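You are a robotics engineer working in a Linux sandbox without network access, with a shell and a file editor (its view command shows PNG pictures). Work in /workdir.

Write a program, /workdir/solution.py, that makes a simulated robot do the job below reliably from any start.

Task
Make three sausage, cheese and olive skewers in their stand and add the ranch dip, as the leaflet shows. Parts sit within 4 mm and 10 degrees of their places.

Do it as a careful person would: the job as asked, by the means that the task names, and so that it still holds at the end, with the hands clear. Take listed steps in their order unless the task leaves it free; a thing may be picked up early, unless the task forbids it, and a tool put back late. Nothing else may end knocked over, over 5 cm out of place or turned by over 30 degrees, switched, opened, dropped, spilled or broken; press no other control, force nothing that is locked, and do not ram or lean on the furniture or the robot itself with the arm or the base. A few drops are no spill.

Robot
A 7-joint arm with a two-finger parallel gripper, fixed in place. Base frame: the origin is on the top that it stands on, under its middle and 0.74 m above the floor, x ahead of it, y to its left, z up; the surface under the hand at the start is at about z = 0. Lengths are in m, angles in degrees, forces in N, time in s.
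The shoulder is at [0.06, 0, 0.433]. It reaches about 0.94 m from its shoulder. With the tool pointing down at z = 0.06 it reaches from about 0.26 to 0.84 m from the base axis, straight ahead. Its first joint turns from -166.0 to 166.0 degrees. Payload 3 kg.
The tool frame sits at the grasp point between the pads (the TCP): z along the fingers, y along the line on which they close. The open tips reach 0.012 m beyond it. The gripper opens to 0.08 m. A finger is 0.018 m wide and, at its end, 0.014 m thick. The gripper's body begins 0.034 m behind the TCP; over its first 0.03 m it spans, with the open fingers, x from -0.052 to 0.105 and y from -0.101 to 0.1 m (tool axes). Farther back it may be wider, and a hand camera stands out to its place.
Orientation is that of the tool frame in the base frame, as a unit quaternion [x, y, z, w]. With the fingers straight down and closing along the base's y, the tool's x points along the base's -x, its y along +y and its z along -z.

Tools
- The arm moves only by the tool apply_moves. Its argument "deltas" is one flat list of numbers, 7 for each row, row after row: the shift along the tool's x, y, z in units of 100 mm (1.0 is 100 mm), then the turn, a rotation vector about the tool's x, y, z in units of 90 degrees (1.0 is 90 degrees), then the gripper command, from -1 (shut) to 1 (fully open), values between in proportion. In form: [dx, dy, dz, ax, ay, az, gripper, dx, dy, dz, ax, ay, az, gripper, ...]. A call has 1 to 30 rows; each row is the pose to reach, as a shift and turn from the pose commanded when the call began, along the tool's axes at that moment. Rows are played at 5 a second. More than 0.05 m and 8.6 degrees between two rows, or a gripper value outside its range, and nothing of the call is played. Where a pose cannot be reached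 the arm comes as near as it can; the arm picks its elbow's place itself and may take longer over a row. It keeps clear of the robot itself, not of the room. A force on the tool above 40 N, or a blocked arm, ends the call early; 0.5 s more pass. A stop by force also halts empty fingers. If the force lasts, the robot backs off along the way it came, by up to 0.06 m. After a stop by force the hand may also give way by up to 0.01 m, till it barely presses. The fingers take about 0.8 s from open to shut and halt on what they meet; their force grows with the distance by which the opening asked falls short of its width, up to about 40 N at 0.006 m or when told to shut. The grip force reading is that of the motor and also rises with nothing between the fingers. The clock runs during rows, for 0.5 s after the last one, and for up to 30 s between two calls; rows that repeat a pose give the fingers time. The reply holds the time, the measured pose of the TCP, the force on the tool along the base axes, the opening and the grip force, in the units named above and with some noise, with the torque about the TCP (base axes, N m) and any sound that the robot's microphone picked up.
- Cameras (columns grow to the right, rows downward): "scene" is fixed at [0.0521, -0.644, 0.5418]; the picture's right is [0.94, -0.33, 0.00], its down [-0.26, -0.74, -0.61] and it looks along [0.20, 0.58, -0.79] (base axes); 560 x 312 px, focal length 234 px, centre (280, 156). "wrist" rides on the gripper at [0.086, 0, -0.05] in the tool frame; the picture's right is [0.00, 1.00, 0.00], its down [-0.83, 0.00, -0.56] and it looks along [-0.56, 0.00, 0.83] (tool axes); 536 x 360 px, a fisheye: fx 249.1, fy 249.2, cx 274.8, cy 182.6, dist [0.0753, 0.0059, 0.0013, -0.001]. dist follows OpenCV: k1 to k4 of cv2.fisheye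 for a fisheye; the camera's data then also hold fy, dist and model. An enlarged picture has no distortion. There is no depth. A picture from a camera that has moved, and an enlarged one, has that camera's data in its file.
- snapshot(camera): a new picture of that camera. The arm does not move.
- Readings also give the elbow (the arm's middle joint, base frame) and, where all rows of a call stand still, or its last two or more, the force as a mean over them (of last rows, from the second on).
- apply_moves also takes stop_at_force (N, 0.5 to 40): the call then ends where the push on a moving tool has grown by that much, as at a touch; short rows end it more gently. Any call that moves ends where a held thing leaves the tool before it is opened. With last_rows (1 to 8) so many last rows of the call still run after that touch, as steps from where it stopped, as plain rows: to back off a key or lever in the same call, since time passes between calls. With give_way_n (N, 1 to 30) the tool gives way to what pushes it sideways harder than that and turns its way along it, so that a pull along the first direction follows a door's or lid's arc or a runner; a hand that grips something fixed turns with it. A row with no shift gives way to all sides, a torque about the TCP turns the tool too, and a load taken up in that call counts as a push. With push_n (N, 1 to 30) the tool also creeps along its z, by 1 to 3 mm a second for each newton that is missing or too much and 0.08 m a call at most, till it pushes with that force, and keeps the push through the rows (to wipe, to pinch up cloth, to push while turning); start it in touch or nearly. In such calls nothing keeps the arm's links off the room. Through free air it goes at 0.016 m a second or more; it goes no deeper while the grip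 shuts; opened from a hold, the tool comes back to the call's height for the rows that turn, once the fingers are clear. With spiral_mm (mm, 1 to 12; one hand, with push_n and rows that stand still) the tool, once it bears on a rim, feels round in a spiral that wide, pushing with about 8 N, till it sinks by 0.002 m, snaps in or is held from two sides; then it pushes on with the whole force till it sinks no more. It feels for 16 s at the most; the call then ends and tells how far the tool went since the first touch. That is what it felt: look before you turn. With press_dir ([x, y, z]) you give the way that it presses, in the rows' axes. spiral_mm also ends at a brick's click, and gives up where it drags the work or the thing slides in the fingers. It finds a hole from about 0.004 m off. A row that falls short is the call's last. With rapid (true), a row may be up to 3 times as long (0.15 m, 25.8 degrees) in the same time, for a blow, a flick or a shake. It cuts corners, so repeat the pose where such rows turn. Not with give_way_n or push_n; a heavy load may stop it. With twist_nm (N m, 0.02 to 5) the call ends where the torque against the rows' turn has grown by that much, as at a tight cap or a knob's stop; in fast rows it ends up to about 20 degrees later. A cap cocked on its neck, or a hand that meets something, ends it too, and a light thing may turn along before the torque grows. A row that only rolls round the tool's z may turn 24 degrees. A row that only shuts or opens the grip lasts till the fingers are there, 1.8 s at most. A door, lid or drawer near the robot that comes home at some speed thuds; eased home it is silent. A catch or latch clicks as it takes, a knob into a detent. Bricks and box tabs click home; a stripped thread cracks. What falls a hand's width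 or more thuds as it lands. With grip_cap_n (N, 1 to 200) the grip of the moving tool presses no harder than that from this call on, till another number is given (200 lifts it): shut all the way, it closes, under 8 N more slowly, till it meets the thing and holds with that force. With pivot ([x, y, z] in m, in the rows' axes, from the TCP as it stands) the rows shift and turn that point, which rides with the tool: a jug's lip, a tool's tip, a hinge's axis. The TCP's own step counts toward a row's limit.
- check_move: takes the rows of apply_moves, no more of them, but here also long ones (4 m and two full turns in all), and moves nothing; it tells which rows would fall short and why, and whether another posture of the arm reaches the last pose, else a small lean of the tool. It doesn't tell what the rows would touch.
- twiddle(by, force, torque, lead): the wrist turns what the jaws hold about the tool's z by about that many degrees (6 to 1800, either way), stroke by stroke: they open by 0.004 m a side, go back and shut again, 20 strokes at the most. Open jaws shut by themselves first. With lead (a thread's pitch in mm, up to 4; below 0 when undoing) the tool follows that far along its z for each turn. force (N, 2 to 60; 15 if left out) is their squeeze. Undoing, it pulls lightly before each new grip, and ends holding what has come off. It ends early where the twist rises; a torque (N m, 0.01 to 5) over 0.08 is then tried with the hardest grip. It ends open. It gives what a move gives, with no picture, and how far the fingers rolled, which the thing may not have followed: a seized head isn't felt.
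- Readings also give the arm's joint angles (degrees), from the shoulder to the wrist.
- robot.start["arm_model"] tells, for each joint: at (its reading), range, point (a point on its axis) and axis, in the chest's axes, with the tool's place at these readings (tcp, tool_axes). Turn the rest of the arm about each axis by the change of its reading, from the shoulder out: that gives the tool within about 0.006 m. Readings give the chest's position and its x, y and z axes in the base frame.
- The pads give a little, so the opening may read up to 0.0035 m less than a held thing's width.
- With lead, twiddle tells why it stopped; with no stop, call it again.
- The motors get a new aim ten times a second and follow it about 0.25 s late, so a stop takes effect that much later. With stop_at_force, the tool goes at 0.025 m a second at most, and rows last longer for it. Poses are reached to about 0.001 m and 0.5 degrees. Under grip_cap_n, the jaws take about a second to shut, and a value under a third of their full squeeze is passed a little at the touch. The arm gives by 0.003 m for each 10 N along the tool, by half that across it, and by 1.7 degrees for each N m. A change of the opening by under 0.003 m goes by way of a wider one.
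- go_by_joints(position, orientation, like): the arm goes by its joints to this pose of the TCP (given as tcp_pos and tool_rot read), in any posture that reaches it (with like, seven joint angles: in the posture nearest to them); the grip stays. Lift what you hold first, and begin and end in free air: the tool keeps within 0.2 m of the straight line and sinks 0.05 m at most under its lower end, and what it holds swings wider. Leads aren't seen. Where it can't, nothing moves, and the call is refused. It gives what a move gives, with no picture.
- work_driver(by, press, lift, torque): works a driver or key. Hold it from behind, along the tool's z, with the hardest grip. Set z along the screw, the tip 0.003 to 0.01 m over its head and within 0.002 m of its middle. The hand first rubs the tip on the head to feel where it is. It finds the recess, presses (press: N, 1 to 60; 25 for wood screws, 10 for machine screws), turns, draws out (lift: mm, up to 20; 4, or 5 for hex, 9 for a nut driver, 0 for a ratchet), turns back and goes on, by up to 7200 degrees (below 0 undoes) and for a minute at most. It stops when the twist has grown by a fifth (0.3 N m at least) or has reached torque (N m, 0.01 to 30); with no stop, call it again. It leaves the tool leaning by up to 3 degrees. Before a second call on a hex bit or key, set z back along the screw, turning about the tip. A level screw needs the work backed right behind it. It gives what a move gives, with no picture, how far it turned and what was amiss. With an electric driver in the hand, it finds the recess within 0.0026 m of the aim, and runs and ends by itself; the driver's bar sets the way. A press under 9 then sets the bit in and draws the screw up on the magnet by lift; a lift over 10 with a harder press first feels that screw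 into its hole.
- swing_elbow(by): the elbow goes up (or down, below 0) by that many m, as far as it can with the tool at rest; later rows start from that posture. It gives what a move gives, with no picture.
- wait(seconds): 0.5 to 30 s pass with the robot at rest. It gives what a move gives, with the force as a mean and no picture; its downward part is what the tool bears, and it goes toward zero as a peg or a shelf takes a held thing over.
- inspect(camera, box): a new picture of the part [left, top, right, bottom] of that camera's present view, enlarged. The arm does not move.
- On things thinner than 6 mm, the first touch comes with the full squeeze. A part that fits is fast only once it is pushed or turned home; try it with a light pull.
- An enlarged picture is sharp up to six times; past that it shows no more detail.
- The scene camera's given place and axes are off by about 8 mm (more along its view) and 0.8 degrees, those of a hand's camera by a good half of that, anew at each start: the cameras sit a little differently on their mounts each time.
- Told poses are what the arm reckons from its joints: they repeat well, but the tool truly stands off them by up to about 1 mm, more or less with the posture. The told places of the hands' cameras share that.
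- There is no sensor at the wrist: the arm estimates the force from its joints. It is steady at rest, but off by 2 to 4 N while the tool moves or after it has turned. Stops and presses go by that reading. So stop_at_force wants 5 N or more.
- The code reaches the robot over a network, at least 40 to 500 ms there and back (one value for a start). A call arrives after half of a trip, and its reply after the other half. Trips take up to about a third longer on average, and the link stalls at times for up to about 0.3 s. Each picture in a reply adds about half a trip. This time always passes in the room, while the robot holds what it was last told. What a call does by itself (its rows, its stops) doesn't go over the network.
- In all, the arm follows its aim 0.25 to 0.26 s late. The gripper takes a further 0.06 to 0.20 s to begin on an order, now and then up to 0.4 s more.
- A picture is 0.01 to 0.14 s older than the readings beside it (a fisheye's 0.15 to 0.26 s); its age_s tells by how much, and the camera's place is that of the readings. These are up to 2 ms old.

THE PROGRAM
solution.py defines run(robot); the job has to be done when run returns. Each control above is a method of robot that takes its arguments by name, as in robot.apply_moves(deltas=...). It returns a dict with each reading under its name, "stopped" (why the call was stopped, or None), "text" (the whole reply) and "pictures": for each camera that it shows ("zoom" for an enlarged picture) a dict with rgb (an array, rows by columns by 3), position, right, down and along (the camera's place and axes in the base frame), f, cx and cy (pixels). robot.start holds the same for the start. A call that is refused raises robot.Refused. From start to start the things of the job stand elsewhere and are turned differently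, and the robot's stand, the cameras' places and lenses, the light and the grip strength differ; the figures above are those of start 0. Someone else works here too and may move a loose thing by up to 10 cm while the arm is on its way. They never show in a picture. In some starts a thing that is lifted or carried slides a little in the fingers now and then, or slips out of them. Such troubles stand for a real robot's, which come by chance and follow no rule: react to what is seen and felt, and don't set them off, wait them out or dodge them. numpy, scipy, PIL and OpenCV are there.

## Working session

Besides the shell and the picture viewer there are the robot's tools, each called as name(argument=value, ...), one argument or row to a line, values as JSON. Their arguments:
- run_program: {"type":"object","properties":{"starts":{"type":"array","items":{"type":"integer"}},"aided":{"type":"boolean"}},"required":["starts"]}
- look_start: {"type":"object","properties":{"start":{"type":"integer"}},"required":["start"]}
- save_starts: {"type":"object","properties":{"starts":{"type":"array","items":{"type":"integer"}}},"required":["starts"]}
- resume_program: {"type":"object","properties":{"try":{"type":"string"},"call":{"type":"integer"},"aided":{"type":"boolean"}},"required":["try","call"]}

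Start 0 reads:
clock: 0.0
tcp_pos: [0.3218, -0.3631, 0.2902]
tool_rot: [-0.001, 1.0, 0.0, 0.0]
force: [0.0, 0.0, 0.0]
moment: [0.0, 0.0, 0.0]
finger_gap: 0.08
grip_force: 0.2
joint angles: [-53.3, -3.7, -0.9, 146.5, -0.1, 37.1, -54.2]
elbow: [0.0958, -0.0511, 0.754]
chest position: [0.0001, -0.0, 0.433]
chest axes: [[1.0, 0.0004, 0.0], [-0.0004, 1.0, 0.0], [0.0, 0.0, 1.0]]
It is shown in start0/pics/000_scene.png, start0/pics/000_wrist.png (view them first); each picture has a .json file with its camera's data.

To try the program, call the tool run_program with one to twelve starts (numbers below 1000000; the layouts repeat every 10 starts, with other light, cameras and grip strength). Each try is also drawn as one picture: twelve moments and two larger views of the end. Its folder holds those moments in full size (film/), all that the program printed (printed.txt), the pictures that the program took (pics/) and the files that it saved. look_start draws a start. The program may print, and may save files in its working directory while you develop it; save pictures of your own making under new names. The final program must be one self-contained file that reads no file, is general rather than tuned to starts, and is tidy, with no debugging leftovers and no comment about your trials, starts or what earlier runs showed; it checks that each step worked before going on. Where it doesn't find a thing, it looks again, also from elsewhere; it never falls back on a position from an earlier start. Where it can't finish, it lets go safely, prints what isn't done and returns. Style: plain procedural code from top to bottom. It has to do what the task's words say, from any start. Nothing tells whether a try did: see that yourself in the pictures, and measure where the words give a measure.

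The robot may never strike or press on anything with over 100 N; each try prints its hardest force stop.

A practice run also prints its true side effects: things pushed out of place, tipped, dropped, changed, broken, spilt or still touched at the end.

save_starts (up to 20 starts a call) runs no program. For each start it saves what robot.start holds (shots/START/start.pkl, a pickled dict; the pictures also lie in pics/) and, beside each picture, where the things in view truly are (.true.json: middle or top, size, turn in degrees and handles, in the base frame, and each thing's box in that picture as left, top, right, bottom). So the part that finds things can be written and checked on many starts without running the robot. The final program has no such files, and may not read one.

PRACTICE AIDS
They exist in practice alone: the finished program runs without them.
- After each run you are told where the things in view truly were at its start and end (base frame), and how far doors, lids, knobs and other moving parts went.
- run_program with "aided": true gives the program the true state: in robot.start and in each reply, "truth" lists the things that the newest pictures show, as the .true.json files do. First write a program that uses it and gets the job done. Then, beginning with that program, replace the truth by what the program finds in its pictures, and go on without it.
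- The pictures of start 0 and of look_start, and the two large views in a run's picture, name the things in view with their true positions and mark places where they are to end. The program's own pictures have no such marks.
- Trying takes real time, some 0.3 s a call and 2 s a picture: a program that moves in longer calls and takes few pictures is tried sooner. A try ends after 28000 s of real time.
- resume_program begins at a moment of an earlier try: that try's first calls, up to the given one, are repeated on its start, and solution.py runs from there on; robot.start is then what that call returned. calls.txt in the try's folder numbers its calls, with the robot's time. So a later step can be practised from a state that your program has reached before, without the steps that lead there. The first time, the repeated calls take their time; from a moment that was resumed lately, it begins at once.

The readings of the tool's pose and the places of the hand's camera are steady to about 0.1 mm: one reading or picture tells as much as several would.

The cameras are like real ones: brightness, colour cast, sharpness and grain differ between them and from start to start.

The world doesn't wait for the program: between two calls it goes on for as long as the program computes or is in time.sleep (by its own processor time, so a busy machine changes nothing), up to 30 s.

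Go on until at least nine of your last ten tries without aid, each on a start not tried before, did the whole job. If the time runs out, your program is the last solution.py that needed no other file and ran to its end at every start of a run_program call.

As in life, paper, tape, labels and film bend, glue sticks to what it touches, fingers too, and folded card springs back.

```bash
cd /workdir; ls -laR . | head -50; cat start0/pics/*.json; nproc; python3 -c "import cv2, scipy, numpy; print(cv2.__version__, scipy.__version__, numpy.__version__)"
```

```text
.:
total 16
drwxr-xr-x  4 agent agent 4096 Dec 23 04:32 .
drwxr-xr-x 22 root  root  4096 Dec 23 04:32 ..
drwxr-xr-x  2 agent agent 4096 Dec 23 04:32 pics
drwxr-xr-x  3 agent agent 4096 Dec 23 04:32 start0

./pics:
total 8
drwxr-xr-x 2 agent agent 4096 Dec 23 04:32 .
drwxr-xr-x 4 agent agent 4096 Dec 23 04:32 ..

./start0:
total 12
drwxr-xr-x 3 agent agent 4096 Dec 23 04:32 .
drwxr-xr-x 4 agent agent 4096 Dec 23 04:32 ..
drwxr-xr-x 2 agent agent 4096 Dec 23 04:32 pics

./start0/pics:
total 616
drwxr-xr-x 2 agent agent   4096 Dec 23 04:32 .
drwxr-xr-x 3 agent agent   4096 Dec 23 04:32 ..
-rw-r--r-- 1 agent agent    196 Jan  1  1970 000_scene.json
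-rw-r--r-- 1 agent agent 304703 Jan  1  1970 000_scene.png
-rw-r--r-- 1 agent agent    270 Jan  1  1970 000_wrist.json
-rw-r--r-- 1 agent agent 306849 Jan  1  1970 000_wrist.png
{"position": [0.0521, -0.644, 0.5418], "right": [0.9436, -0.331, 0.0], "down": [-0.2612, -0.7445, -0.6144], "along": [0.2034, 0.5797, -0.789], "f": 233.5, "cx": 280.0, "cy": 156.0, "age_s": 0.098}{"position": [0.2353, -0.3629, 0.3391], "right": [-0.0015, 1.0, 0.0004], "down": [0.8269, 0.001, 0.5625], "along": [0.5625, 0.0012, -0.8269], "f": 249.1, "cx": 274.8, "cy": 182.6, "fy": 249.2, "dist": [0.0753, 0.0059, 0.0013, -0.001], "model": "fisheye", "age_s": 0.177}2
4.12.0 1.16.1 2.3.5
```

View /workdir/start0/pics/000_scene.png

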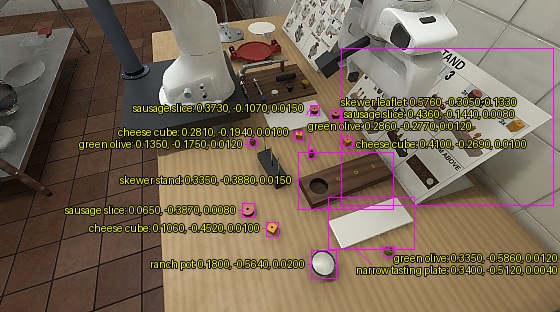

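View /workdir/start0/pics/000_wrist.png

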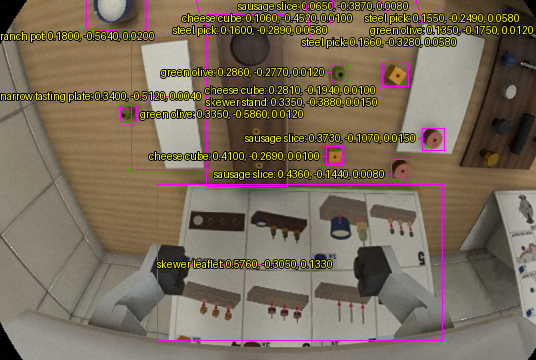

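save_starts(
  starts=[0,1,2,3,4,5,6,7,8,9,10,11,12,13,14,15,16,17,18,19],
)

```text
shots/0: start.pkl, pics/000_scene.true.json, pics/000_wrist.true.json
shots/1: start.pkl, pics/000_scene.true.json, pics/000_wrist.true.json
shots/2: start.pkl, pics/000_scene.true.json, pics/000_wrist.true.json
shots/3: start.pkl, pics/000_scene.true.json, pics/000_wrist.true.json
shots/4: start.pkl, pics/000_scene.true.json, pics/000_wrist.true.json
shots/5: start.pkl, pics/000_scene.true.json, pics/000_wrist.true.json
shots/6: start.pkl, pics/000_scene.true.json, pics/000_wrist.true.json
shots/7: start.pkl, pics/000_scene.true.json, pics/000_wrist.true.json
shots/8: start.pkl, pics/000_scene.true.json, pics/000_wrist.true.json
shots/9: start.pkl, pics/000_scene.true.json, pics/000_wrist.true.json
shots/10: start.pkl, pics/000_scene.true.json, pics/000_wrist.true.json
shots/11: start.pkl, pics/000_scene.true.json, pics/000_wrist.true.json
shots/12: start.pkl, pics/000_scene.true.json, pics/000_wrist.true.json
shots/13: start.pkl, pics/000_scene.true.json, pics/000_wrist.true.json
shots/14: start.pkl, pics/000_scene.true.json, pics/000_wrist.true.json
shots/15: start.pkl, pics/000_scene.true.json, pics/000_wrist.true.json
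shots/16: start.pkl, pics/000_scene.true.json, pics/000_wrist.true.json
shots/17: start.pkl, pics/000_scene.true.json, pics/000_wrist.true.json
shots/18: start.pkl, pics/000_scene.true.json, pics/000_wrist.true.json
shots/19: start.pkl, pics/000_scene.true.json, pics/000_wrist.true.json
```

look_start(
  start=1,
)

```text
clock: 0.0
tcp_pos: [0.4405, 0.1783, 0.3161]
tool_rot: [0.0, 1.0, 0.0, 0.0]
force: [0.0, 0.0, 0.0]
moment: [0.0, 0.0, 0.0]
finger_gap: 0.0799
grip_force: 0.0
joint angles: [23.2, -11.5, 1.9, 150.5, 0.6, 40.9, 24.7]
elbow: [0.0761, 0.0098, 0.759]
chest position: [-0.0, -0.0001, 0.4328]
chest axes: [[1.0, 0.0, 0.0], [0.0, 1.0, 0.0], [0.0, 0.0, 1.0]]
pictures: runs/002_start1/pics/000_scene.png, runs/002_start1/pics/000_wrist.png
```

```bash
cd /workdir; cat shots/0/pics/000_scene.true.json; echo; cat shots/0/pics/000_wrist.true.json; echo; python3 -c "
import pickle
s=pickle.load(open('shots/0/start.pkl','rb'))
for k,v in s.items():
    if k=='pictures':
        for c,p in v.items(): print(c,{a:(b if a!='rgb' else b.shape) for a,b in p.items()})
    else: print(k,v)
"; ls shots/0/pics
```

```text
{"time_s": 0.0, "things": [{"name": "skewer stand", "centre": [0.335, -0.388, 0.015], "size": [0.24, 0.08, 0.03], "yaw": -177.0, "tilt": 0, "foot_top_z": [0.0, 0.03], "box": [298, 152, 393, 209]}, {"name": "sausage slice", "centre": [0.065, -0.387, 0.008], "size": [0.03, 0.03, 0.016], "yaw": 5.0, "tilt": 0, "foot_top_z": [0.0, 0.016], "box": [242, 203, 254, 217]}, {"name": "cheese cube", "centre": [0.41, -0.269, 0.01], "size": [0.02, 0.02, 0.02], "yaw": -85.0, "tilt": 0, "foot_top_z": [0.0, 0.02], "box": [342, 137, 352, 147]}, {"name": "green olive", "centre": [0.335, -0.586, 0.012], "size": [0.021, 0.021, 0.024], "yaw": 163.0, "tilt": 0, "foot_top_z": [0.0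, 0.024], "box": [383, 246, 394, 256]}, {"name": "steel pick", "centre": [0.155, -0.249, 0.058], "size": [0.004, 0.003, 0.105], "yaw": -82.0, "tilt": 2, "foot_top_z": [0.005, 0.11]}, {"name": "sausage slice", "centre": [0.373, -0.107, 0.015], "size": [0.03, 0.03, 0.016], "yaw": 78.0, "tilt": 0, "foot_top_z": [0.007, 0.023], "box": [310, 105, 319, 115]}, {"name": "cheese cube", "centre": [0.106, -0.452, 0.01], "size": [0.02, 0.02, 0.02], "yaw": 40.0, "tilt": 0, "foot_top_z": [0.0, 0.02], "box": [266, 222, 278, 236]}, {"name": "green olive", "centre": [0.135, -0.175, 0.012], "size": [0.021, 0.021, 0.024], "yaw": -4.0, "tilt": 0, "foot_top_z": [0.0, 0.024], "box": [249, 138, 256, 146]}, {"name": "steel pick", "centre": [0.16, -0.289, 0.058], "size": [0.004, 0.003, 0.105], "yaw": -82.0, "tilt": 2, "foot_top_z": [0.005, 0.11]}, {"name": "sausage slice", "centre": [0.436, -0.144, 0.008], "size": [0.03, 0.03, 0.016], "yaw": -41.0, "tilt": 0, "foot_top_z": [0.0, 0.016], "box": [331, 110, 340, 119]}, {"name": "cheese cube", "centre": [0.281, -0.194, 0.01], "size": [0.02, 0.02, 0.02], "yaw": -26.0, "tilt": 0, "foot_top_z": [0.0, 0.02], "box": [295, 131, 303, 140]}, {"name": "green olive", "centre": [0.286, -0.277, 0.012], "size": [0.021, 0.021, 0.024], "yaw": 100.0, "tilt": 0, "foot_top_z": [0.0, 0.024], "box": [308, 149, 315, 158]}, {"name": "steel pick", "centre": [0.166, -0.328, 0.058], "size": [0.004, 0.003, 0.105], "yaw": -82.0, "tilt": 2, "foot_top_z": [0.005, 0.11]}, {"name": "ranch pot", "centre": [0.18, -0.564, 0.02], "size": [0.05, 0.05, 0.04], "yaw": 29.0, "tilt": 0, "foot_top_z": [0.0, 0.04], "box": [311, 250, 336, 278]}, {"name": "narrow tasting plate", "centre": [0.34, -0.512, 0.004], "size": [0.07, 0.2, 0.007], "yaw": -90.0, "tilt": 0, "foot_top_z": [0.0, 0.007], "box":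 [328, 197, 414, 249]}, {"name": "skewer leaflet", "centre": [0.576, -0.305, 0.133], "size": [0.42, 0.193, 0.265], "yaw": -92.0, "tilt": 0, "foot_top_z": [0.0, 0.265], "box": [341, 48, 553, 205]}]}
{"time_s": 0.0, "things": [{"name": "skewer stand", "centre": [0.335, -0.388, 0.015], "size": [0.24, 0.08, 0.03], "yaw": -177.0, "tilt": 0, "foot_top_z": [0.0, 0.03], "box": [206, 14, 287, 186]}, {"name": "sausage slice", "centre": [0.065, -0.387, 0.008], "size": [0.03, 0.03, 0.016], "yaw": 5.0, "tilt": 0, "foot_top_z": [0.0, 0.016], "box": [238, -118, 268, -88]}, {"name": "cheese cube", "centre": [0.41, -0.269, 0.01], "size": [0.02, 0.02, 0.02], "yaw": -85.0, "tilt": 0, "foot_top_z": [0.0, 0.02], "box": [326, 146, 342, 164]}, {"name": "green olive", "centre": [0.335, -0.586, 0.012], "size": [0.021, 0.021, 0.024], "yaw": 163.0, "tilt": 0, "foot_top_z": [0.0, 0.024], "box": [120, 105, 136, 121]}, {"name": "steel pick", "centre": [0.155, -0.249, 0.058], "size": [0.004, 0.003, 0.105], "yaw": -82.0, "tilt": 2, "foot_top_z": [0.005, 0.11], "box": [365, -54, 412, -18]}, {"name": "sausage slice", "centre": [0.373, -0.107, 0.015], "size": [0.03, 0.03, 0.016], "yaw": 78.0, "tilt": 0, "foot_top_z": [0.007, 0.023], "box": [422, 128, 444, 150]}, {"name": "cheese cube", "centre": [0.106, -0.452, 0.01], "size": [0.02, 0.02, 0.02], "yaw": 40.0, "tilt": 0, "foot_top_z": [0.0, 0.02], "box": [182, -83, 216, -52]}, {"name": "green olive", "centre": [0.135, -0.175, 0.012], "size": [0.021, 0.021, 0.024], "yaw": -4.0, "tilt": 0, "foot_top_z": [0.0, 0.024], "box": [410, -42, 437, -18]}, {"name": "steel pick", "centre": [0.16, -0.289, 0.058], "size": [0.004, 0.003, 0.105], "yaw": -82.0, "tilt": 2, "foot_top_z": [0.005, 0.11], "box": [334, -51, 367, -21]}, {"name": "sausage slice", "centre": [0.436, -0.144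, 0.008], "size": [0.03, 0.03, 0.016], "yaw": -41.0, "tilt": 0, "foot_top_z": [0.0, 0.016], "box": [391, 159, 411, 179]}, {"name": "cheese cube", "centre": [0.281, -0.194, 0.01], "size": [0.02, 0.02, 0.02], "yaw": -26.0, "tilt": 0, "foot_top_z": [0.0, 0.02], "box": [382, 63, 408, 86]}, {"name": "green olive", "centre": [0.286, -0.277, 0.012], "size": [0.021, 0.021, 0.024], "yaw": 100.0, "tilt": 0, "foot_top_z": [0.0, 0.024], "box": [331, 65, 347, 81]}, {"name": "steel pick", "centre": [0.166, -0.328, 0.058], "size": [0.004, 0.003, 0.105], "yaw": -82.0, "tilt": 2, "foot_top_z": [0.005, 0.11], "box": [302, -48, 318, -21]}, {"name": "ranch pot", "centre": [0.18, -0.564, 0.02], "size": [0.05, 0.05, 0.04], "yaw": 29.0, "tilt": 0, "foot_top_z": [0.0, 0.04], "box": [86, -26, 146, 29]}, {"name": "narrow tasting plate", "centre": [0.34, -0.512, 0.004], "size": [0.07, 0.2, 0.007], "yaw": -90.0, "tilt": 0, "foot_top_z": [0.0, 0.007], "box": [131, 37, 211, 169]}, {"name": "skewer leaflet", "centre": [0.576, -0.305, 0.133], "size": [0.42, 0.193, 0.265], "yaw": -92.0, "tilt": 0, "foot_top_z": [0.0, 0.265], "box": [157, 184, 442, 340]}]}
stopped None
text clock: 0.0
tcp_pos: [0.3218, -0.3631, 0.2902]
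tool_rot: [-0.001, 1.0, 0.0, 0.0]
force: [0.0, 0.0, 0.0]
moment: [0.0, 0.0, 0.0]
finger_gap: 0.08
grip_force: 0.2
joint angles: [-53.3, -3.7, -0.9, 146.5, -0.1, 37.1, -54.2]
elbow: [0.0958, -0.0511, 0.754]
chest position: [0.0001, -0.0, 0.433]
chest axes: [[1.0, 0.0004, 0.0], [-0.0004, 1.0, 0.0], [0.0, 0.0, 1.0]]
clock 0.0
tcp_pos [0.3218, -0.3631, 0.2902]
tool_rot [-0.001, 1.0, 0.0, 0.0]
force [0.0, 0.0, 0.0]
moment [0.0, 0.0, 0.0]
finger_gap 0.08
grip_force 0.2
joint angles [-53.3, -3.7, -0.9, 146.5, -0.1, 37.1, -54.2]
elbow [0.0958, -0.0511, 0.754]
chest position [0.0001, -0.0, 0.433]
chest axes [[1.0, 0.0004, 0.0], [-0.0004, 1.0, 0.0], [0.0, 0.0, 1.0]]
scene {'position': array([ 0.0521, -0.644 ,  0.5418]), 'right': array([ 0.9436, -0.331 ,  0.    ]), 'down': array([-0.2612, -0.7445, -0.6144]), 'along': array([ 0.2034,  0.5797, -0.789 ]), 'f': 233.5, 'cx': 280.0, 'cy': 156.0, 'age_s': 0.098, 'rgb': (312, 560, 3)}
wrist {'position': array([ 0.2353, -0.3629,  0.3391]), 'right': array([-1.5e-03,  1.0e+00,  4.0e-04]), 'down': array([0.8269, 0.001 , 0.5625]), 'along': array([ 0.5625,  0.0012, -0.8269]), 'f': 249.1, 'cx': 274.8, 'cy': 182.6, 'fy': 249.2, 'dist': array([ 0.0753,  0.0059,  0.0013, -0.001 ]), 'model': 'fisheye', 'age_s': 0.177, 'rgb': (360, 536, 3)}
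arm_model {'at': [-53.28, -3.68, -0.95, 146.54, -0.12, 37.12, -54.18], 'range': [[-164.0, 164.0], [-99.0, 99.0], [-164.0, 164.0], [6.0, 174.0], [-164.0, 164.0], [-33.0, 179.0], [-209.0, 119.0]], 'point': [[0.06, 0.0, 0.0], [0.06, 0.0, 0.0], [0.0479, 0.0162, 0.3154], [0.096, -0.0506, 0.3207], [0.2702, -0.2919, 0.0644], [0.2702, -0.2919, 0.0644], [0.3218, -0.3632, -0.0426]], 'axis': [[0.0, 0.0, 1.0], [0.8016, 0.5979, 0.0], [-0.0383, 0.0514, 0.9979], [0.8113, 0.5846, 0.0011], [0.3536, -0.4893, -0.7972], [0.8103, 0.586, -0.0002], [-0.0001, -0.0003, -1.0]], 'slides': [False, False, False, False, False, False, False], 'tcp': [0.3218, -0.3632, -0.1426], 'tool_axes': [[-1.0, -0.001, 0.0001], [-0.001, 1.0, -0.0003], [-0.0001, -0.0003, -1.0]]}
000_scene.json
000_scene.png
000_scene.true.json
000_wrist.json
000_wrist.png
000_wrist.true.json
```

View /workdir/runs/002_start1/pics/000_scene.png

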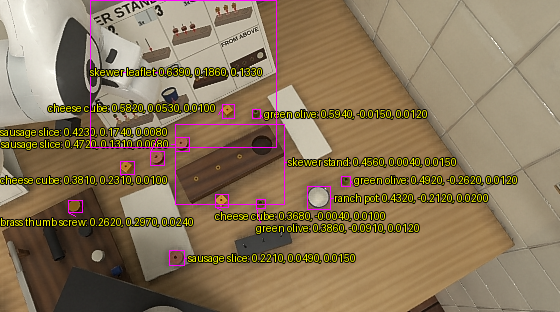

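View /workdir/runs/002_start1/pics/000_wrist.png

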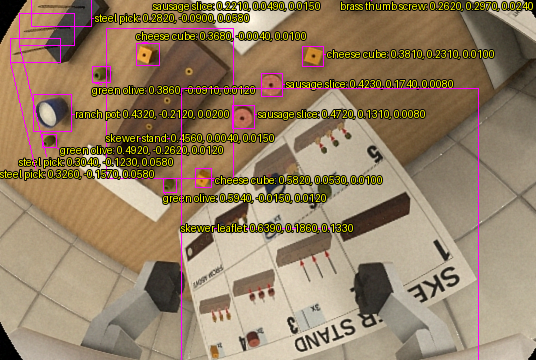

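```bash
cd /workdir; python3 -c "
import json,pickle,numpy as np,cv2
for s in range(10):
    d={}
    for c in ['scene','wrist']:
        for t in json.load(open(f'shots/{s}/pics/000_{c}.true.json'))['things']:
            d[(t['name'],tuple(t['centre']))]=t
    st=pickle.load(open(f'shots/{s}/start.pkl','rb'))
    print('START',s,st['tcp_pos'],st['tool_rot'],st['pictures']['scene']['position'],st['pictures']['scene']['f'],st['pictures']['scene']['rgb'].shape,st['pictures']['wrist']['f'],st['pictures']['wrist']['rgb'].shape)
    for k in sorted(d):
        t=d[k]; print('   ',t['name'],t['centre'],t['size'],t['yaw'],t['tilt'],t['foot_top_z'], 'r=%.2f'%np.hypot(*t['centre'][:2]), {a:b for a,b in t.items() if a not in ['name','centre','size','yaw','tilt','foot_top_z','box']} or '')
ims=[cv2.imread(f'shots/{s}/pics/000_scene.png') for s in range(10)]
ims=[cv2.resize(i,(840,468),interpolation=cv2.INTER_CUBIC) for i in ims]
cv2.imwrite('pics/scenes_a.png',np.vstack([np.hstack(ims[i:i+2]) for i in range(0,6,2)]))
cv2.imwrite('pics/scenes_b.png',np.vstack([np.hstack(ims[i:i+2]) for i in range(6,10,2)]))
"
```

```text
START 0 [0.3218, -0.3631, 0.2902] [-0.001, 1.0, 0.0, 0.0] [ 0.0521 -0.644   0.5418] 233.5 (312, 560, 3) 249.1 (360, 536, 3)
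    cheese cube [0.106, -0.452, 0.01] [0.02, 0.02, 0.02] 40.0 0 [0.0, 0.02] r=0.46 
    cheese cube [0.281, -0.194, 0.01] [0.02, 0.02, 0.02] -26.0 0 [0.0, 0.02] r=0.34 
    cheese cube [0.41, -0.269, 0.01] [0.02, 0.02, 0.02] -85.0 0 [0.0, 0.02] r=0.49 
    green olive [0.135, -0.175, 0.012] [0.021, 0.021, 0.024] -4.0 0 [0.0, 0.024] r=0.22 
    green olive [0.286, -0.277, 0.012] [0.021, 0.021, 0.024] 100.0 0 [0.0, 0.024] r=0.40 
    green olive [0.335, -0.586, 0.012] [0.021, 0.021, 0.024] 163.0 0 [0.0, 0.024] r=0.67 
    narrow tasting plate [0.34, -0.512, 0.004] [0.07, 0.2, 0.007] -90.0 0 [0.0, 0.007] r=0.61 
    ranch pot [0.18, -0.564, 0.02] [0.05, 0.05, 0.04] 29.0 0 [0.0, 0.04] r=0.59 
    sausage slice [0.065, -0.387, 0.008] [0.03, 0.03, 0.016] 5.0 0 [0.0, 0.016] r=0.39 
    sausage slice [0.373, -0.107, 0.015] [0.03, 0.03, 0.016] 78.0 0 [0.007, 0.023] r=0.39 
    sausage slice [0.436, -0.144, 0.008] [0.03, 0.03, 0.016] -41.0 0 [0.0, 0.016] r=0.46 
    skewer leaflet [0.576, -0.305, 0.133] [0.42, 0.193, 0.265] -92.0 0 [0.0, 0.265] r=0.65 
    skewer stand [0.335, -0.388, 0.015] [0.24, 0.08, 0.03] -177.0 0 [0.0, 0.03] r=0.51 
    steel pick [0.155, -0.249, 0.058] [0.004, 0.003, 0.105] -82.0 2 [0.005, 0.11] r=0.29 
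    steel pick [0.16, -0.289, 0.058] [0.004, 0.003, 0.105] -82.0 2 [0.005, 0.11] r=0.33 
    steel pick [0.166, -0.328, 0.058] [0.004, 0.003, 0.105] -82.0 2 [0.005, 0.11] r=0.37 
START 1 [0.4405, 0.1783, 0.3161] [0.0, 1.0, 0.0, 0.0] [ 0.2182 -0.183   0.9686] 428.6 (312, 560, 3) 249.1 (360, 536, 3)
    brass thumb screw [0.262, 0.297, 0.024] [0.025, 0.025, 0.026] 135.0 0 [0.011, 0.037] r=0.40 
    cheese cube [0.368, -0.004, 0.01] [0.02, 0.02, 0.02] -29.0 0 [0.0, 0.02] r=0.37 
    cheese cube [0.381, 0.231, 0.01] [0.02, 0.02, 0.02] 73.0 0 [0.0, 0.02] r=0.45 
    cheese cube [0.582, 0.053, 0.01] [0.02, 0.02, 0.02] 145.0 0 [0.0, 0.02] r=0.58 
    green olive [0.386, -0.091, 0.012] [0.021, 0.021, 0.024] -8.0 0 [0.0, 0.024] r=0.40 
    green olive [0.492, -0.262, 0.012] [0.021, 0.021, 0.024] -114.0 0 [0.0, 0.024] r=0.56 
    green olive [0.594, -0.015, 0.012] [0.021, 0.021, 0.024] 21.0 0 [0.0, 0.024] r=0.59 
    ranch pot [0.432, -0.212, 0.02] [0.05, 0.05, 0.04] -149.0 0 [0.0, 0.04] r=0.48 
    sausage slice [0.221, 0.049, 0.015] [0.03, 0.03, 0.016] -38.0 0 [0.007, 0.023] r=0.23 
    sausage slice [0.423, 0.174, 0.008] [0.03, 0.03, 0.016] 90.0 0 [0.0, 0.016] r=0.46 
    sausage slice [0.472, 0.131, 0.008] [0.03, 0.03, 0.016] -59.0 0 [0.0, 0.016] r=0.49 
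    skewer leaflet [0.639, 0.186, 0.133] [0.42, 0.193, 0.265] -45.0 0 [0.0, 0.265] r=0.67 
    skewer stand [0.456, 0.004, 0.015] [0.24, 0.08, 0.03] -45.0 0 [0.0, 0.03] r=0.46 
    steel pick [0.282, -0.09, 0.058] [0.004, 0.003, 0.105] -57.0 2 [0.005, 0.11] r=0.30 
    steel pick [0.304, -0.123, 0.058] [0.004, 0.003, 0.105] -57.0 2 [0.005, 0.11] r=0.33 
    steel pick [0.326, -0.157, 0.058] [0.004, 0.003, 0.105] -57.0 2 [0.005, 0.11] r=0.36 
START 2 [0.3451, -0.341, 0.2975] [0.0, 1.0, 0.0, 0.0] [ 0.0516 -0.6438  0.5417] 209.8 (312, 560, 3) 249.1 (360, 536, 3)
    cheese cube [0.256, -0.434, 0.01] [0.02, 0.02, 0.02] 72.0 0 [0.0, 0.02] r=0.50 
    cheese cube [0.267, -0.163, 0.017] [0.02, 0.02, 0.02] -176.0 0 [0.007, 0.027] r=0.31 
    cheese cube [0.295, -0.351, 0.01] [0.02, 0.02, 0.02] -64.0 0 [0.0, 0.02] r=0.46 
    green olive [0.128, -0.312, 0.012] [0.021, 0.021, 0.024] 88.0 0 [0.0, 0.024] r=0.34 
    green olive [0.393, -0.459, 0.01] [0.021, 0.021, 0.024] 3.0 97 [-0.005, 0.025] r=0.60 
    green olive [0.434, -0.48, 0.019] [0.021, 0.021, 0.024] -174.0 0 [0.007, 0.031] r=0.65 
    pick rest [0.192, -0.313, 0.013] [0.12, 0.04, 0.025] -97.0 0 [0.0, 0.025] r=0.37 
    ranch pot [0.273, -0.601, 0.02] [0.05, 0.05, 0.04] -125.0 0 [0.0, 0.04] r=0.66 
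    sausage slice [0.14, -0.171, 0.008] [0.03, 0.03, 0.016] 16.0 0 [0.0, 0.016] r=0.22 
    sausage slice [0.251, -0.111, 0.015] [0.03, 0.03, 0.016] -129.0 0 [0.007, 0.023] r=0.27 
    sausage slice [0.293, -0.279, 0.008] [0.03, 0.03, 0.016] -5.0 0 [0.0, 0.016] r=0.40 
    skewer leaflet [0.57, -0.297, 0.133] [0.42, 0.193, 0.265] -92.0 0 [0.0, 0.265] r=0.64 
    skewer stand [0.387, -0.317, 0.015] [0.24, 0.08, 0.03] -90.0 0 [0.0, 0.03] r=0.50 
    steel pick [0.185, -0.353, 0.058] [0.004, 0.003, 0.105] -97.0 2 [0.005, 0.11] r=0.40 
    steel pick [0.19, -0.313, 0.058] [0.004, 0.003, 0.105] -97.0 2 [0.005, 0.11] r=0.37 
    steel pick [0.195, -0.274, 0.058] [0.004, 0.003, 0.105] -97.0 2 [0.005, 0.11] r=0.34 
START 3 [0.4612, 0.0427, 0.2889] [-0.001, 1.0, 0.0, 0.001] [ 0.3442 -0.32    0.9983] 310.1 (312, 560, 3) 249.1 (360, 536, 3)
    cheese cube [0.283, 0.089, 0.017] [0.02, 0.02, 0.02] 100.0 0 [0.007, 0.027] r=0.30 
    cheese cube [0.544, -0.059, 0.01] [0.02, 0.02, 0.02] -79.0 0 [0.0, 0.02] r=0.55 
    cheese cube [0.566, -0.018, 0.01] [0.02, 0.02, 0.02] -168.0 0 [0.0, 0.02] r=0.57 
    green olive [0.482, -0.336, 0.012] [0.021, 0.021, 0.024] -126.0 0 [0.0, 0.024] r=0.59 
    green olive [0.499, -0.014, 0.012] [0.021, 0.021, 0.024] -146.0 0 [0.0, 0.024] r=0.50 
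    green olive [0.507, -0.106, 0.012] [0.021, 0.021, 0.024] 168.0 0 [0.0, 0.024] r=0.52 
    long tasting plate [0.289, 0.087, 0.004] [0.115, 0.2, 0.007] -53.0 0 [0.0, 0.007] r=0.30 
    ranch pot [0.354, -0.254, 0.02] [0.05, 0.05, 0.04] 26.0 0 [0.0, 0.04] r=0.44 
    sausage slice [0.241, 0.024, 0.015] [0.03, 0.03, 0.016] -77.0 0 [0.007, 0.023] r=0.24 
    sausage slice [0.376, 0.13, 0.015] [0.03, 0.03, 0.016] 158.0 0 [0.007, 0.023] r=0.40 
    sausage slice [0.42, 0.185, 0.008] [0.03, 0.03, 0.016] -148.0 0 [0.0, 0.016] r=0.46 
    skewer leaflet [0.639, 0.186, 0.133] [0.42, 0.193, 0.265] -45.0 0 [0.0, 0.265] r=0.67 
    skewer stand [0.441, 0.045, 0.015] [0.24, 0.08, 0.03] 50.0 0 [0.0, 0.03] r=0.44 
    steel pick [0.291, -0.098, 0.058] [0.004, 0.003, 0.105] -30.0 2 [0.005, 0.11] r=0.31 
    steel pick [0.325, -0.118, 0.058] [0.004, 0.003, 0.105] -30.0 2 [0.005, 0.11] r=0.35 
    steel pick [0.36, -0.138, 0.058] [0.004, 0.003, 0.105] -30.0 2 [0.005, 0.11] r=0.39 
START 4 [0.3581, -0.3533, 0.3054] [0.0, 1.0, 0.0, 0.0] [-0.0935 -0.3466  0.9487] 380.2 (312, 560, 3) 249.1 (360, 536, 3)
    cheese cube [0.185, -0.174, 0.017] [0.02, 0.02, 0.02] -155.0 0 [0.007, 0.027] r=0.25 
    cheese cube [0.442, -0.377, 0.01] [0.02, 0.02, 0.02] 145.0 0 [0.0, 0.02] r=0.58 
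    cheese cube [0.442, -0.09, 0.01] [0.02, 0.02, 0.02] 36.0 0 [0.0, 0.02] r=0.45 
    green olive [0.203, -0.468, 0.012] [0.021, 0.021, 0.024] 146.0 0 [0.0, 0.024] r=0.51 
    green olive [0.23, -0.281, 0.012] [0.021, 0.021, 0.024] -120.0 0 [0.0, 0.024] r=0.36 
    green olive [0.391, -0.611, 0.012] [0.021, 0.021, 0.024] -167.0 0 [0.0, 0.024] r=0.73 
    narrow tasting plate [0.34, -0.512, 0.004] [0.07, 0.2, 0.007] -90.0 0 [0.0, 0.007] r=0.61 
    ranch pot [0.14, -0.557, 0.02] [0.05, 0.05, 0.04] -168.0 0 [0.0, 0.04] r=0.57 
    sausage slice [0.097, -0.293, 0.008] [0.03, 0.03, 0.016] 157.0 0 [0.0, 0.016] r=0.31 
    sausage slice [0.261, -0.105, 0.015] [0.03, 0.03, 0.016] 169.0 0 [0.007, 0.023] r=0.28 
    sausage slice [0.43, -0.23, 0.008] [0.03, 0.03, 0.016] -98.0 0 [0.0, 0.016] r=0.49 
    skewer leaflet [0.583, -0.306, 0.133] [0.42, 0.193, 0.265] -90.0 0 [0.0, 0.265] r=0.66 
    skewer stand [0.338, -0.334, 0.015] [0.24, 0.08, 0.03] -97.0 0 [0.0, 0.03] r=0.48 
    steel pick [0.164, -0.327, 0.058] [0.004, 0.003, 0.105] -90.0 2 [0.005, 0.11] r=0.37 
    steel pick [0.164, -0.287, 0.058] [0.004, 0.003, 0.105] -90.0 2 [0.005, 0.11] r=0.33 
    steel pick [0.164, -0.247, 0.058] [0.004, 0.003, 0.105] -90.0 2 [0.005, 0.11] r=0.30 
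START 5 [0.1637, -0.3807, 0.2913] [0.0, 1.0, 0.0, 0.0] [0.3923 0.4961 0.5428] 167.3 (312, 560, 3) 249.1 (360, 536, 3)
    cheese cube [0.232, -0.378, 0.01] [0.02, 0.02, 0.02] 178.0 0 [0.0, 0.02] r=0.44 
    cheese cube [0.351, -0.131, 0.01] [0.02, 0.02, 0.02] 158.0 0 [0.0, 0.02] r=0.37 
    cheese cube [0.445, -0.12, 0.01] [0.02, 0.02, 0.02] 157.0 0 [0.0, 0.02] r=0.46 
    green olive [0.085, -0.285, 0.012] [0.021, 0.021, 0.024] 123.0 0 [0.0, 0.024] r=0.30 
    green olive [0.128, -0.184, 0.012] [0.021, 0.021, 0.024] 83.0 0 [0.0, 0.024] r=0.22 
    green olive [0.432, -0.539, 0.012] [0.021, 0.021, 0.024] -58.0 0 [0.0, 0.024] r=0.69 
    narrow tasting plate [0.34, -0.462, 0.004] [0.07, 0.2, 0.007] -90.0 0 [0.0, 0.007] r=0.57 
    pick rest [0.192, -0.273, 0.013] [0.12, 0.04, 0.025] -96.0 0 [0.0, 0.025] r=0.33 
    ranch pot [0.434, -0.38, 0.02] [0.05, 0.05, 0.04] -118.0 0 [0.0, 0.04] r=0.58 
    sausage slice [0.348, -0.06, 0.015] [0.03, 0.03, 0.016] 122.0 0 [0.007, 0.023] r=0.35 
    sausage slice [0.441, -0.195, 0.008] [0.03, 0.03, 0.016] 36.0 0 [0.0, 0.016] r=0.48 
    sausage slice [0.465, -0.008, 0.008] [0.03, 0.03, 0.016] 156.0 0 [0.0, 0.016] r=0.47 
    skewer stand [0.329, -0.29, 0.015] [0.24, 0.08, 0.03] -87.0 0 [0.0, 0.03] r=0.44 
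    steel pick [0.186, -0.313, 0.058] [0.004, 0.003, 0.105] -96.0 2 [0.005, 0.11] r=0.36 
    steel pick [0.19, -0.273, 0.058] [0.004, 0.003, 0.105] -96.0 2 [0.005, 0.11] r=0.33 
    steel pick [0.195, -0.233, 0.058] [0.004, 0.003, 0.105] -96.0 2 [0.005, 0.11] r=0.30 
START 6 [0.321, 0.4027, 0.2652] [0.0, 1.0, 0.0, 0.0] [-0.2023  0.0326  0.8457] 410.7 (312, 560, 3) 249.1 (360, 536, 3)
    cheese cube [0.224, 0.366, 0.01] [0.02, 0.02, 0.02] -78.0 0 [0.0, 0.02] r=0.43 
    cheese cube [0.233, 0.029, 0.01] [0.02, 0.02, 0.02] 1.0 0 [0.0, 0.02] r=0.23 
    green olive [0.286, 0.376, 0.012] [0.021, 0.021, 0.024] 171.0 0 [0.0, 0.024] r=0.47 
    green olive [0.503, 0.269, 0.012] [0.021, 0.021, 0.024] 106.0 0 [0.0, 0.024] r=0.57 
    green olive [0.505, 0.371, 0.012] [0.021, 0.021, 0.024] -115.0 0 [0.0, 0.024] r=0.63 
    narrow tasting plate [0.412, 0.34, 0.004] [0.07, 0.2, 0.007] 0.0 0 [0.0, 0.007] r=0.53 
    pick rest [0.288, 0.163, 0.013] [0.12, 0.04, 0.025] 8.0 0 [0.0, 0.025] r=0.33 
    ranch pot [0.316, 0.04, 0.02] [0.05, 0.05, 0.04] -69.0 0 [0.0, 0.04] r=0.32 
    sausage slice [0.047, 0.26, 0.015] [0.03, 0.03, 0.016] 67.0 0 [0.007, 0.023] r=0.26 
    sausage slice [0.161, 0.391, 0.008] [0.03, 0.03, 0.016] 20.0 0 [0.0, 0.016] r=0.42 
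    sausage slice [0.304, 0.438, 0.008] [0.03, 0.03, 0.016] -40.0 0 [0.0, 0.016] r=0.53 
    skewer leaflet [0.22, 0.584, 0.133] [0.42, 0.193, 0.265] 0.0 0 [0.0, 0.265] r=0.62 
    skewer stand [0.237, 0.26, 0.015] [0.24, 0.08, 0.03] -178.0 0 [0.0, 0.03] r=0.35 
    steel pick [0.249, 0.156, 0.058] [0.004, 0.003, 0.105] 8.0 2 [0.005, 0.11] r=0.29 
    steel pick [0.289, 0.161, 0.058] [0.004, 0.003, 0.105] 8.0 2 [0.005, 0.11] r=0.33 
    steel pick [0.328, 0.167, 0.058] [0.004, 0.003, 0.105] 8.0 2 [0.005, 0.11] r=0.37 
START 7 [0.4521, -0.0528, 0.3326] [-0.001, 1.0, 0.0, 0.001] [-0.2225 -0.4003  1.2537] 428.6 (312, 560, 3) 249.1 (360, 536, 3)
    brass thumb screw [0.395, 0.075, 0.024] [0.025, 0.025, 0.026] 90.0 0 [0.011, 0.037] r=0.40 
    cheese cube [0.23, -0.179, 0.01] [0.02, 0.02, 0.02] -153.0 0 [0.0, 0.02] r=0.29 
    cheese cube [0.407, -0.247, 0.01] [0.02, 0.02, 0.02] 135.0 0 [0.0, 0.02] r=0.48 
    cheese cube [0.408, -0.372, 0.01] [0.02, 0.02, 0.02] 152.0 0 [0.0, 0.02] r=0.55 
    green olive [0.055, -0.454, 0.012] [0.021, 0.021, 0.024] 98.0 0 [0.0, 0.024] r=0.46 
    green olive [0.136, -0.198, 0.012] [0.021, 0.021, 0.024] 112.0 0 [0.0, 0.024] r=0.24 
    green olive [0.416, -0.586, 0.012] [0.021, 0.021, 0.024] 40.0 0 [0.0, 0.024] r=0.72 
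    lifting knob [0.335, 0.075, 0.023] [0.028, 0.028, 0.029] 90.0 0 [0.008, 0.037] r=0.34 
    ranch pot [0.18, -0.413, 0.02] [0.05, 0.05, 0.04] 53.0 0 [0.0, 0.04] r=0.45 
    sausage slice [0.083, -0.238, 0.008] [0.03, 0.03, 0.016] 26.0 0 [0.0, 0.016] r=0.25 
    sausage slice [0.245, -0.306, 0.008] [0.03, 0.03, 0.016] -125.0 0 [0.0, 0.016] r=0.39 
    sausage slice [0.415, -0.176, 0.008] [0.03, 0.03, 0.016] -153.0 0 [0.0, 0.016] r=0.45 
    skewer stand [0.325, -0.27, 0.015] [0.24, 0.08, 0.03] -90.0 0 [0.0, 0.03] r=0.42 
    steel pick [0.169, -0.332, 0.058] [0.004, 0.003, 0.105] -93.0 2 [0.005, 0.11] r=0.37 
    steel pick [0.171, -0.292, 0.058] [0.004, 0.003, 0.105] -93.0 2 [0.005, 0.11] r=0.34 
    steel pick [0.173, -0.252, 0.058] [0.004, 0.003, 0.105] -93.0 2 [0.005, 0.11] r=0.31 
START 8 [0.0643, -0.3793, 0.3003] [0.0, 1.0, 0.0, 0.0] [0.1074 0.4127 0.4685] 428.6 (312, 560, 3) 249.1 (360, 536, 3)
    cheese cube [0.226, -0.37, 0.01] [0.02, 0.02, 0.02] 98.0 0 [0.0, 0.02] r=0.43 
    cheese cube [0.408, -0.367, 0.01] [0.02, 0.02, 0.02] 105.0 0 [0.0, 0.02] r=0.55 
    cheese cube [0.448, -0.394, 0.01] [0.02, 0.02, 0.02] -179.0 0 [0.0, 0.02] r=0.60 
    green olive [0.146, -0.497, 0.012] [0.021, 0.021, 0.024] -87.0 0 [0.0, 0.024] r=0.52 
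    green olive [0.15, -0.4, 0.012] [0.021, 0.021, 0.024] -162.0 0 [0.0, 0.024] r=0.43 
    green olive [0.44, -0.439, 0.012] [0.021, 0.021, 0.024] -29.0 0 [0.0, 0.024] r=0.62 
    narrow tasting plate [0.34, -0.512, 0.004] [0.07, 0.2, 0.007] -90.0 0 [0.0, 0.007] r=0.61 
    pick rest [0.176, -0.298, 0.013] [0.12, 0.04, 0.025] -86.0 0 [0.0, 0.025] r=0.35 
    ranch pot [0.059, -0.448, 0.02] [0.05, 0.05, 0.04] -157.0 0 [0.0, 0.04] r=0.45 
    sausage slice [0.08, -0.312, 0.008] [0.03, 0.03, 0.016] -179.0 0 [0.0, 0.016] r=0.32 
    sausage slice [0.25, -0.23, 0.008] [0.03, 0.03, 0.016] -132.0 0 [0.0, 0.016] r=0.34 
    sausage slice [0.447, -0.21, 0.008] [0.03, 0.03, 0.016] -136.0 0 [0.0, 0.016] r=0.49 
    skewer stand [0.325, -0.32, 0.015] [0.24, 0.08, 0.03] -90.0 0 [0.0, 0.03] r=0.46 
    steel pick [0.171, -0.258, 0.058] [0.004, 0.003, 0.105] -86.0 2 [0.005, 0.11] r=0.31 
    steel pick [0.174, -0.298, 0.058] [0.004, 0.003, 0.105] -86.0 2 [0.005, 0.11] r=0.35 
    steel pick [0.176, -0.338, 0.058] [0.004, 0.003, 0.105] -86.0 2 [0.005, 0.11] r=0.38 
START 9 [0.5058, -0.2403, 0.248] [0.0, 1.0, 0.0, 0.0] [-0.1508 -0.4703  1.0241] 269.8 (312, 560, 3) 249.1 (360, 536, 3)
    brass thumb screw [0.395, 0.025, 0.024] [0.025, 0.025, 0.026] 90.0 0 [0.011, 0.037] r=0.40 
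    cheese cube [0.279, -0.352, 0.01] [0.02, 0.02, 0.02] -13.0 0 [0.0, 0.02] r=0.45 
    cheese cube [0.303, -0.411, 0.01] [0.02, 0.02, 0.02] -10.0 0 [0.0, 0.02] r=0.51 
    cheese cube [0.446, -0.311, 0.01] [0.02, 0.02, 0.02] -21.0 0 [0.0, 0.02] r=0.54 
    green olive [0.285, -0.548, 0.019] [0.021, 0.021, 0.024] -134.0 0 [0.007, 0.031] r=0.62 
    green olive [0.358, -0.378, 0.012] [0.021, 0.021, 0.024] -88.0 0 [0.0, 0.024] r=0.52 
    lever pad [0.275, 0.025, 0.015] [0.024, 0.024, 0.014] 90.0 0 [0.008, 0.022] r=0.28 
    lifting knob [0.335, 0.025, 0.023] [0.028, 0.028, 0.029] 90.0 0 [0.008, 0.037] r=0.34 
    long tasting plate [0.283, -0.135, 0.004] [0.115, 0.2, 0.007] -93.0 0 [0.0, 0.007] r=0.31 
    pick rest [0.156, -0.307, 0.013] [0.12, 0.04, 0.025] -75.0 0 [0.0, 0.025] r=0.34 
    ranch pot [0.387, -0.668, 0.02] [0.05, 0.05, 0.04] -176.0 0 [0.0, 0.04] r=0.77 
    sausage slice [0.345, -0.109, 0.015] [0.03, 0.03, 0.016] 134.0 0 [0.007, 0.023] r=0.36 
    sausage slice [0.381, -0.278, 0.008] [0.03, 0.03, 0.016] -156.0 0 [0.0, 0.016] r=0.47 
    sausage slice [0.433, -0.169, 0.008] [0.03, 0.03, 0.016] 28.0 0 [0.0, 0.016] r=0.46 
    skewer leaflet [0.584, -0.32, 0.133] [0.42, 0.193, 0.265] -90.0 0 [0.0, 0.265] r=0.67 
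    skewer stand [-0.009, -0.389, 0.015] [0.24, 0.08, 0.03] 118.0 0 [0.0, 0.03] r=0.39 
```

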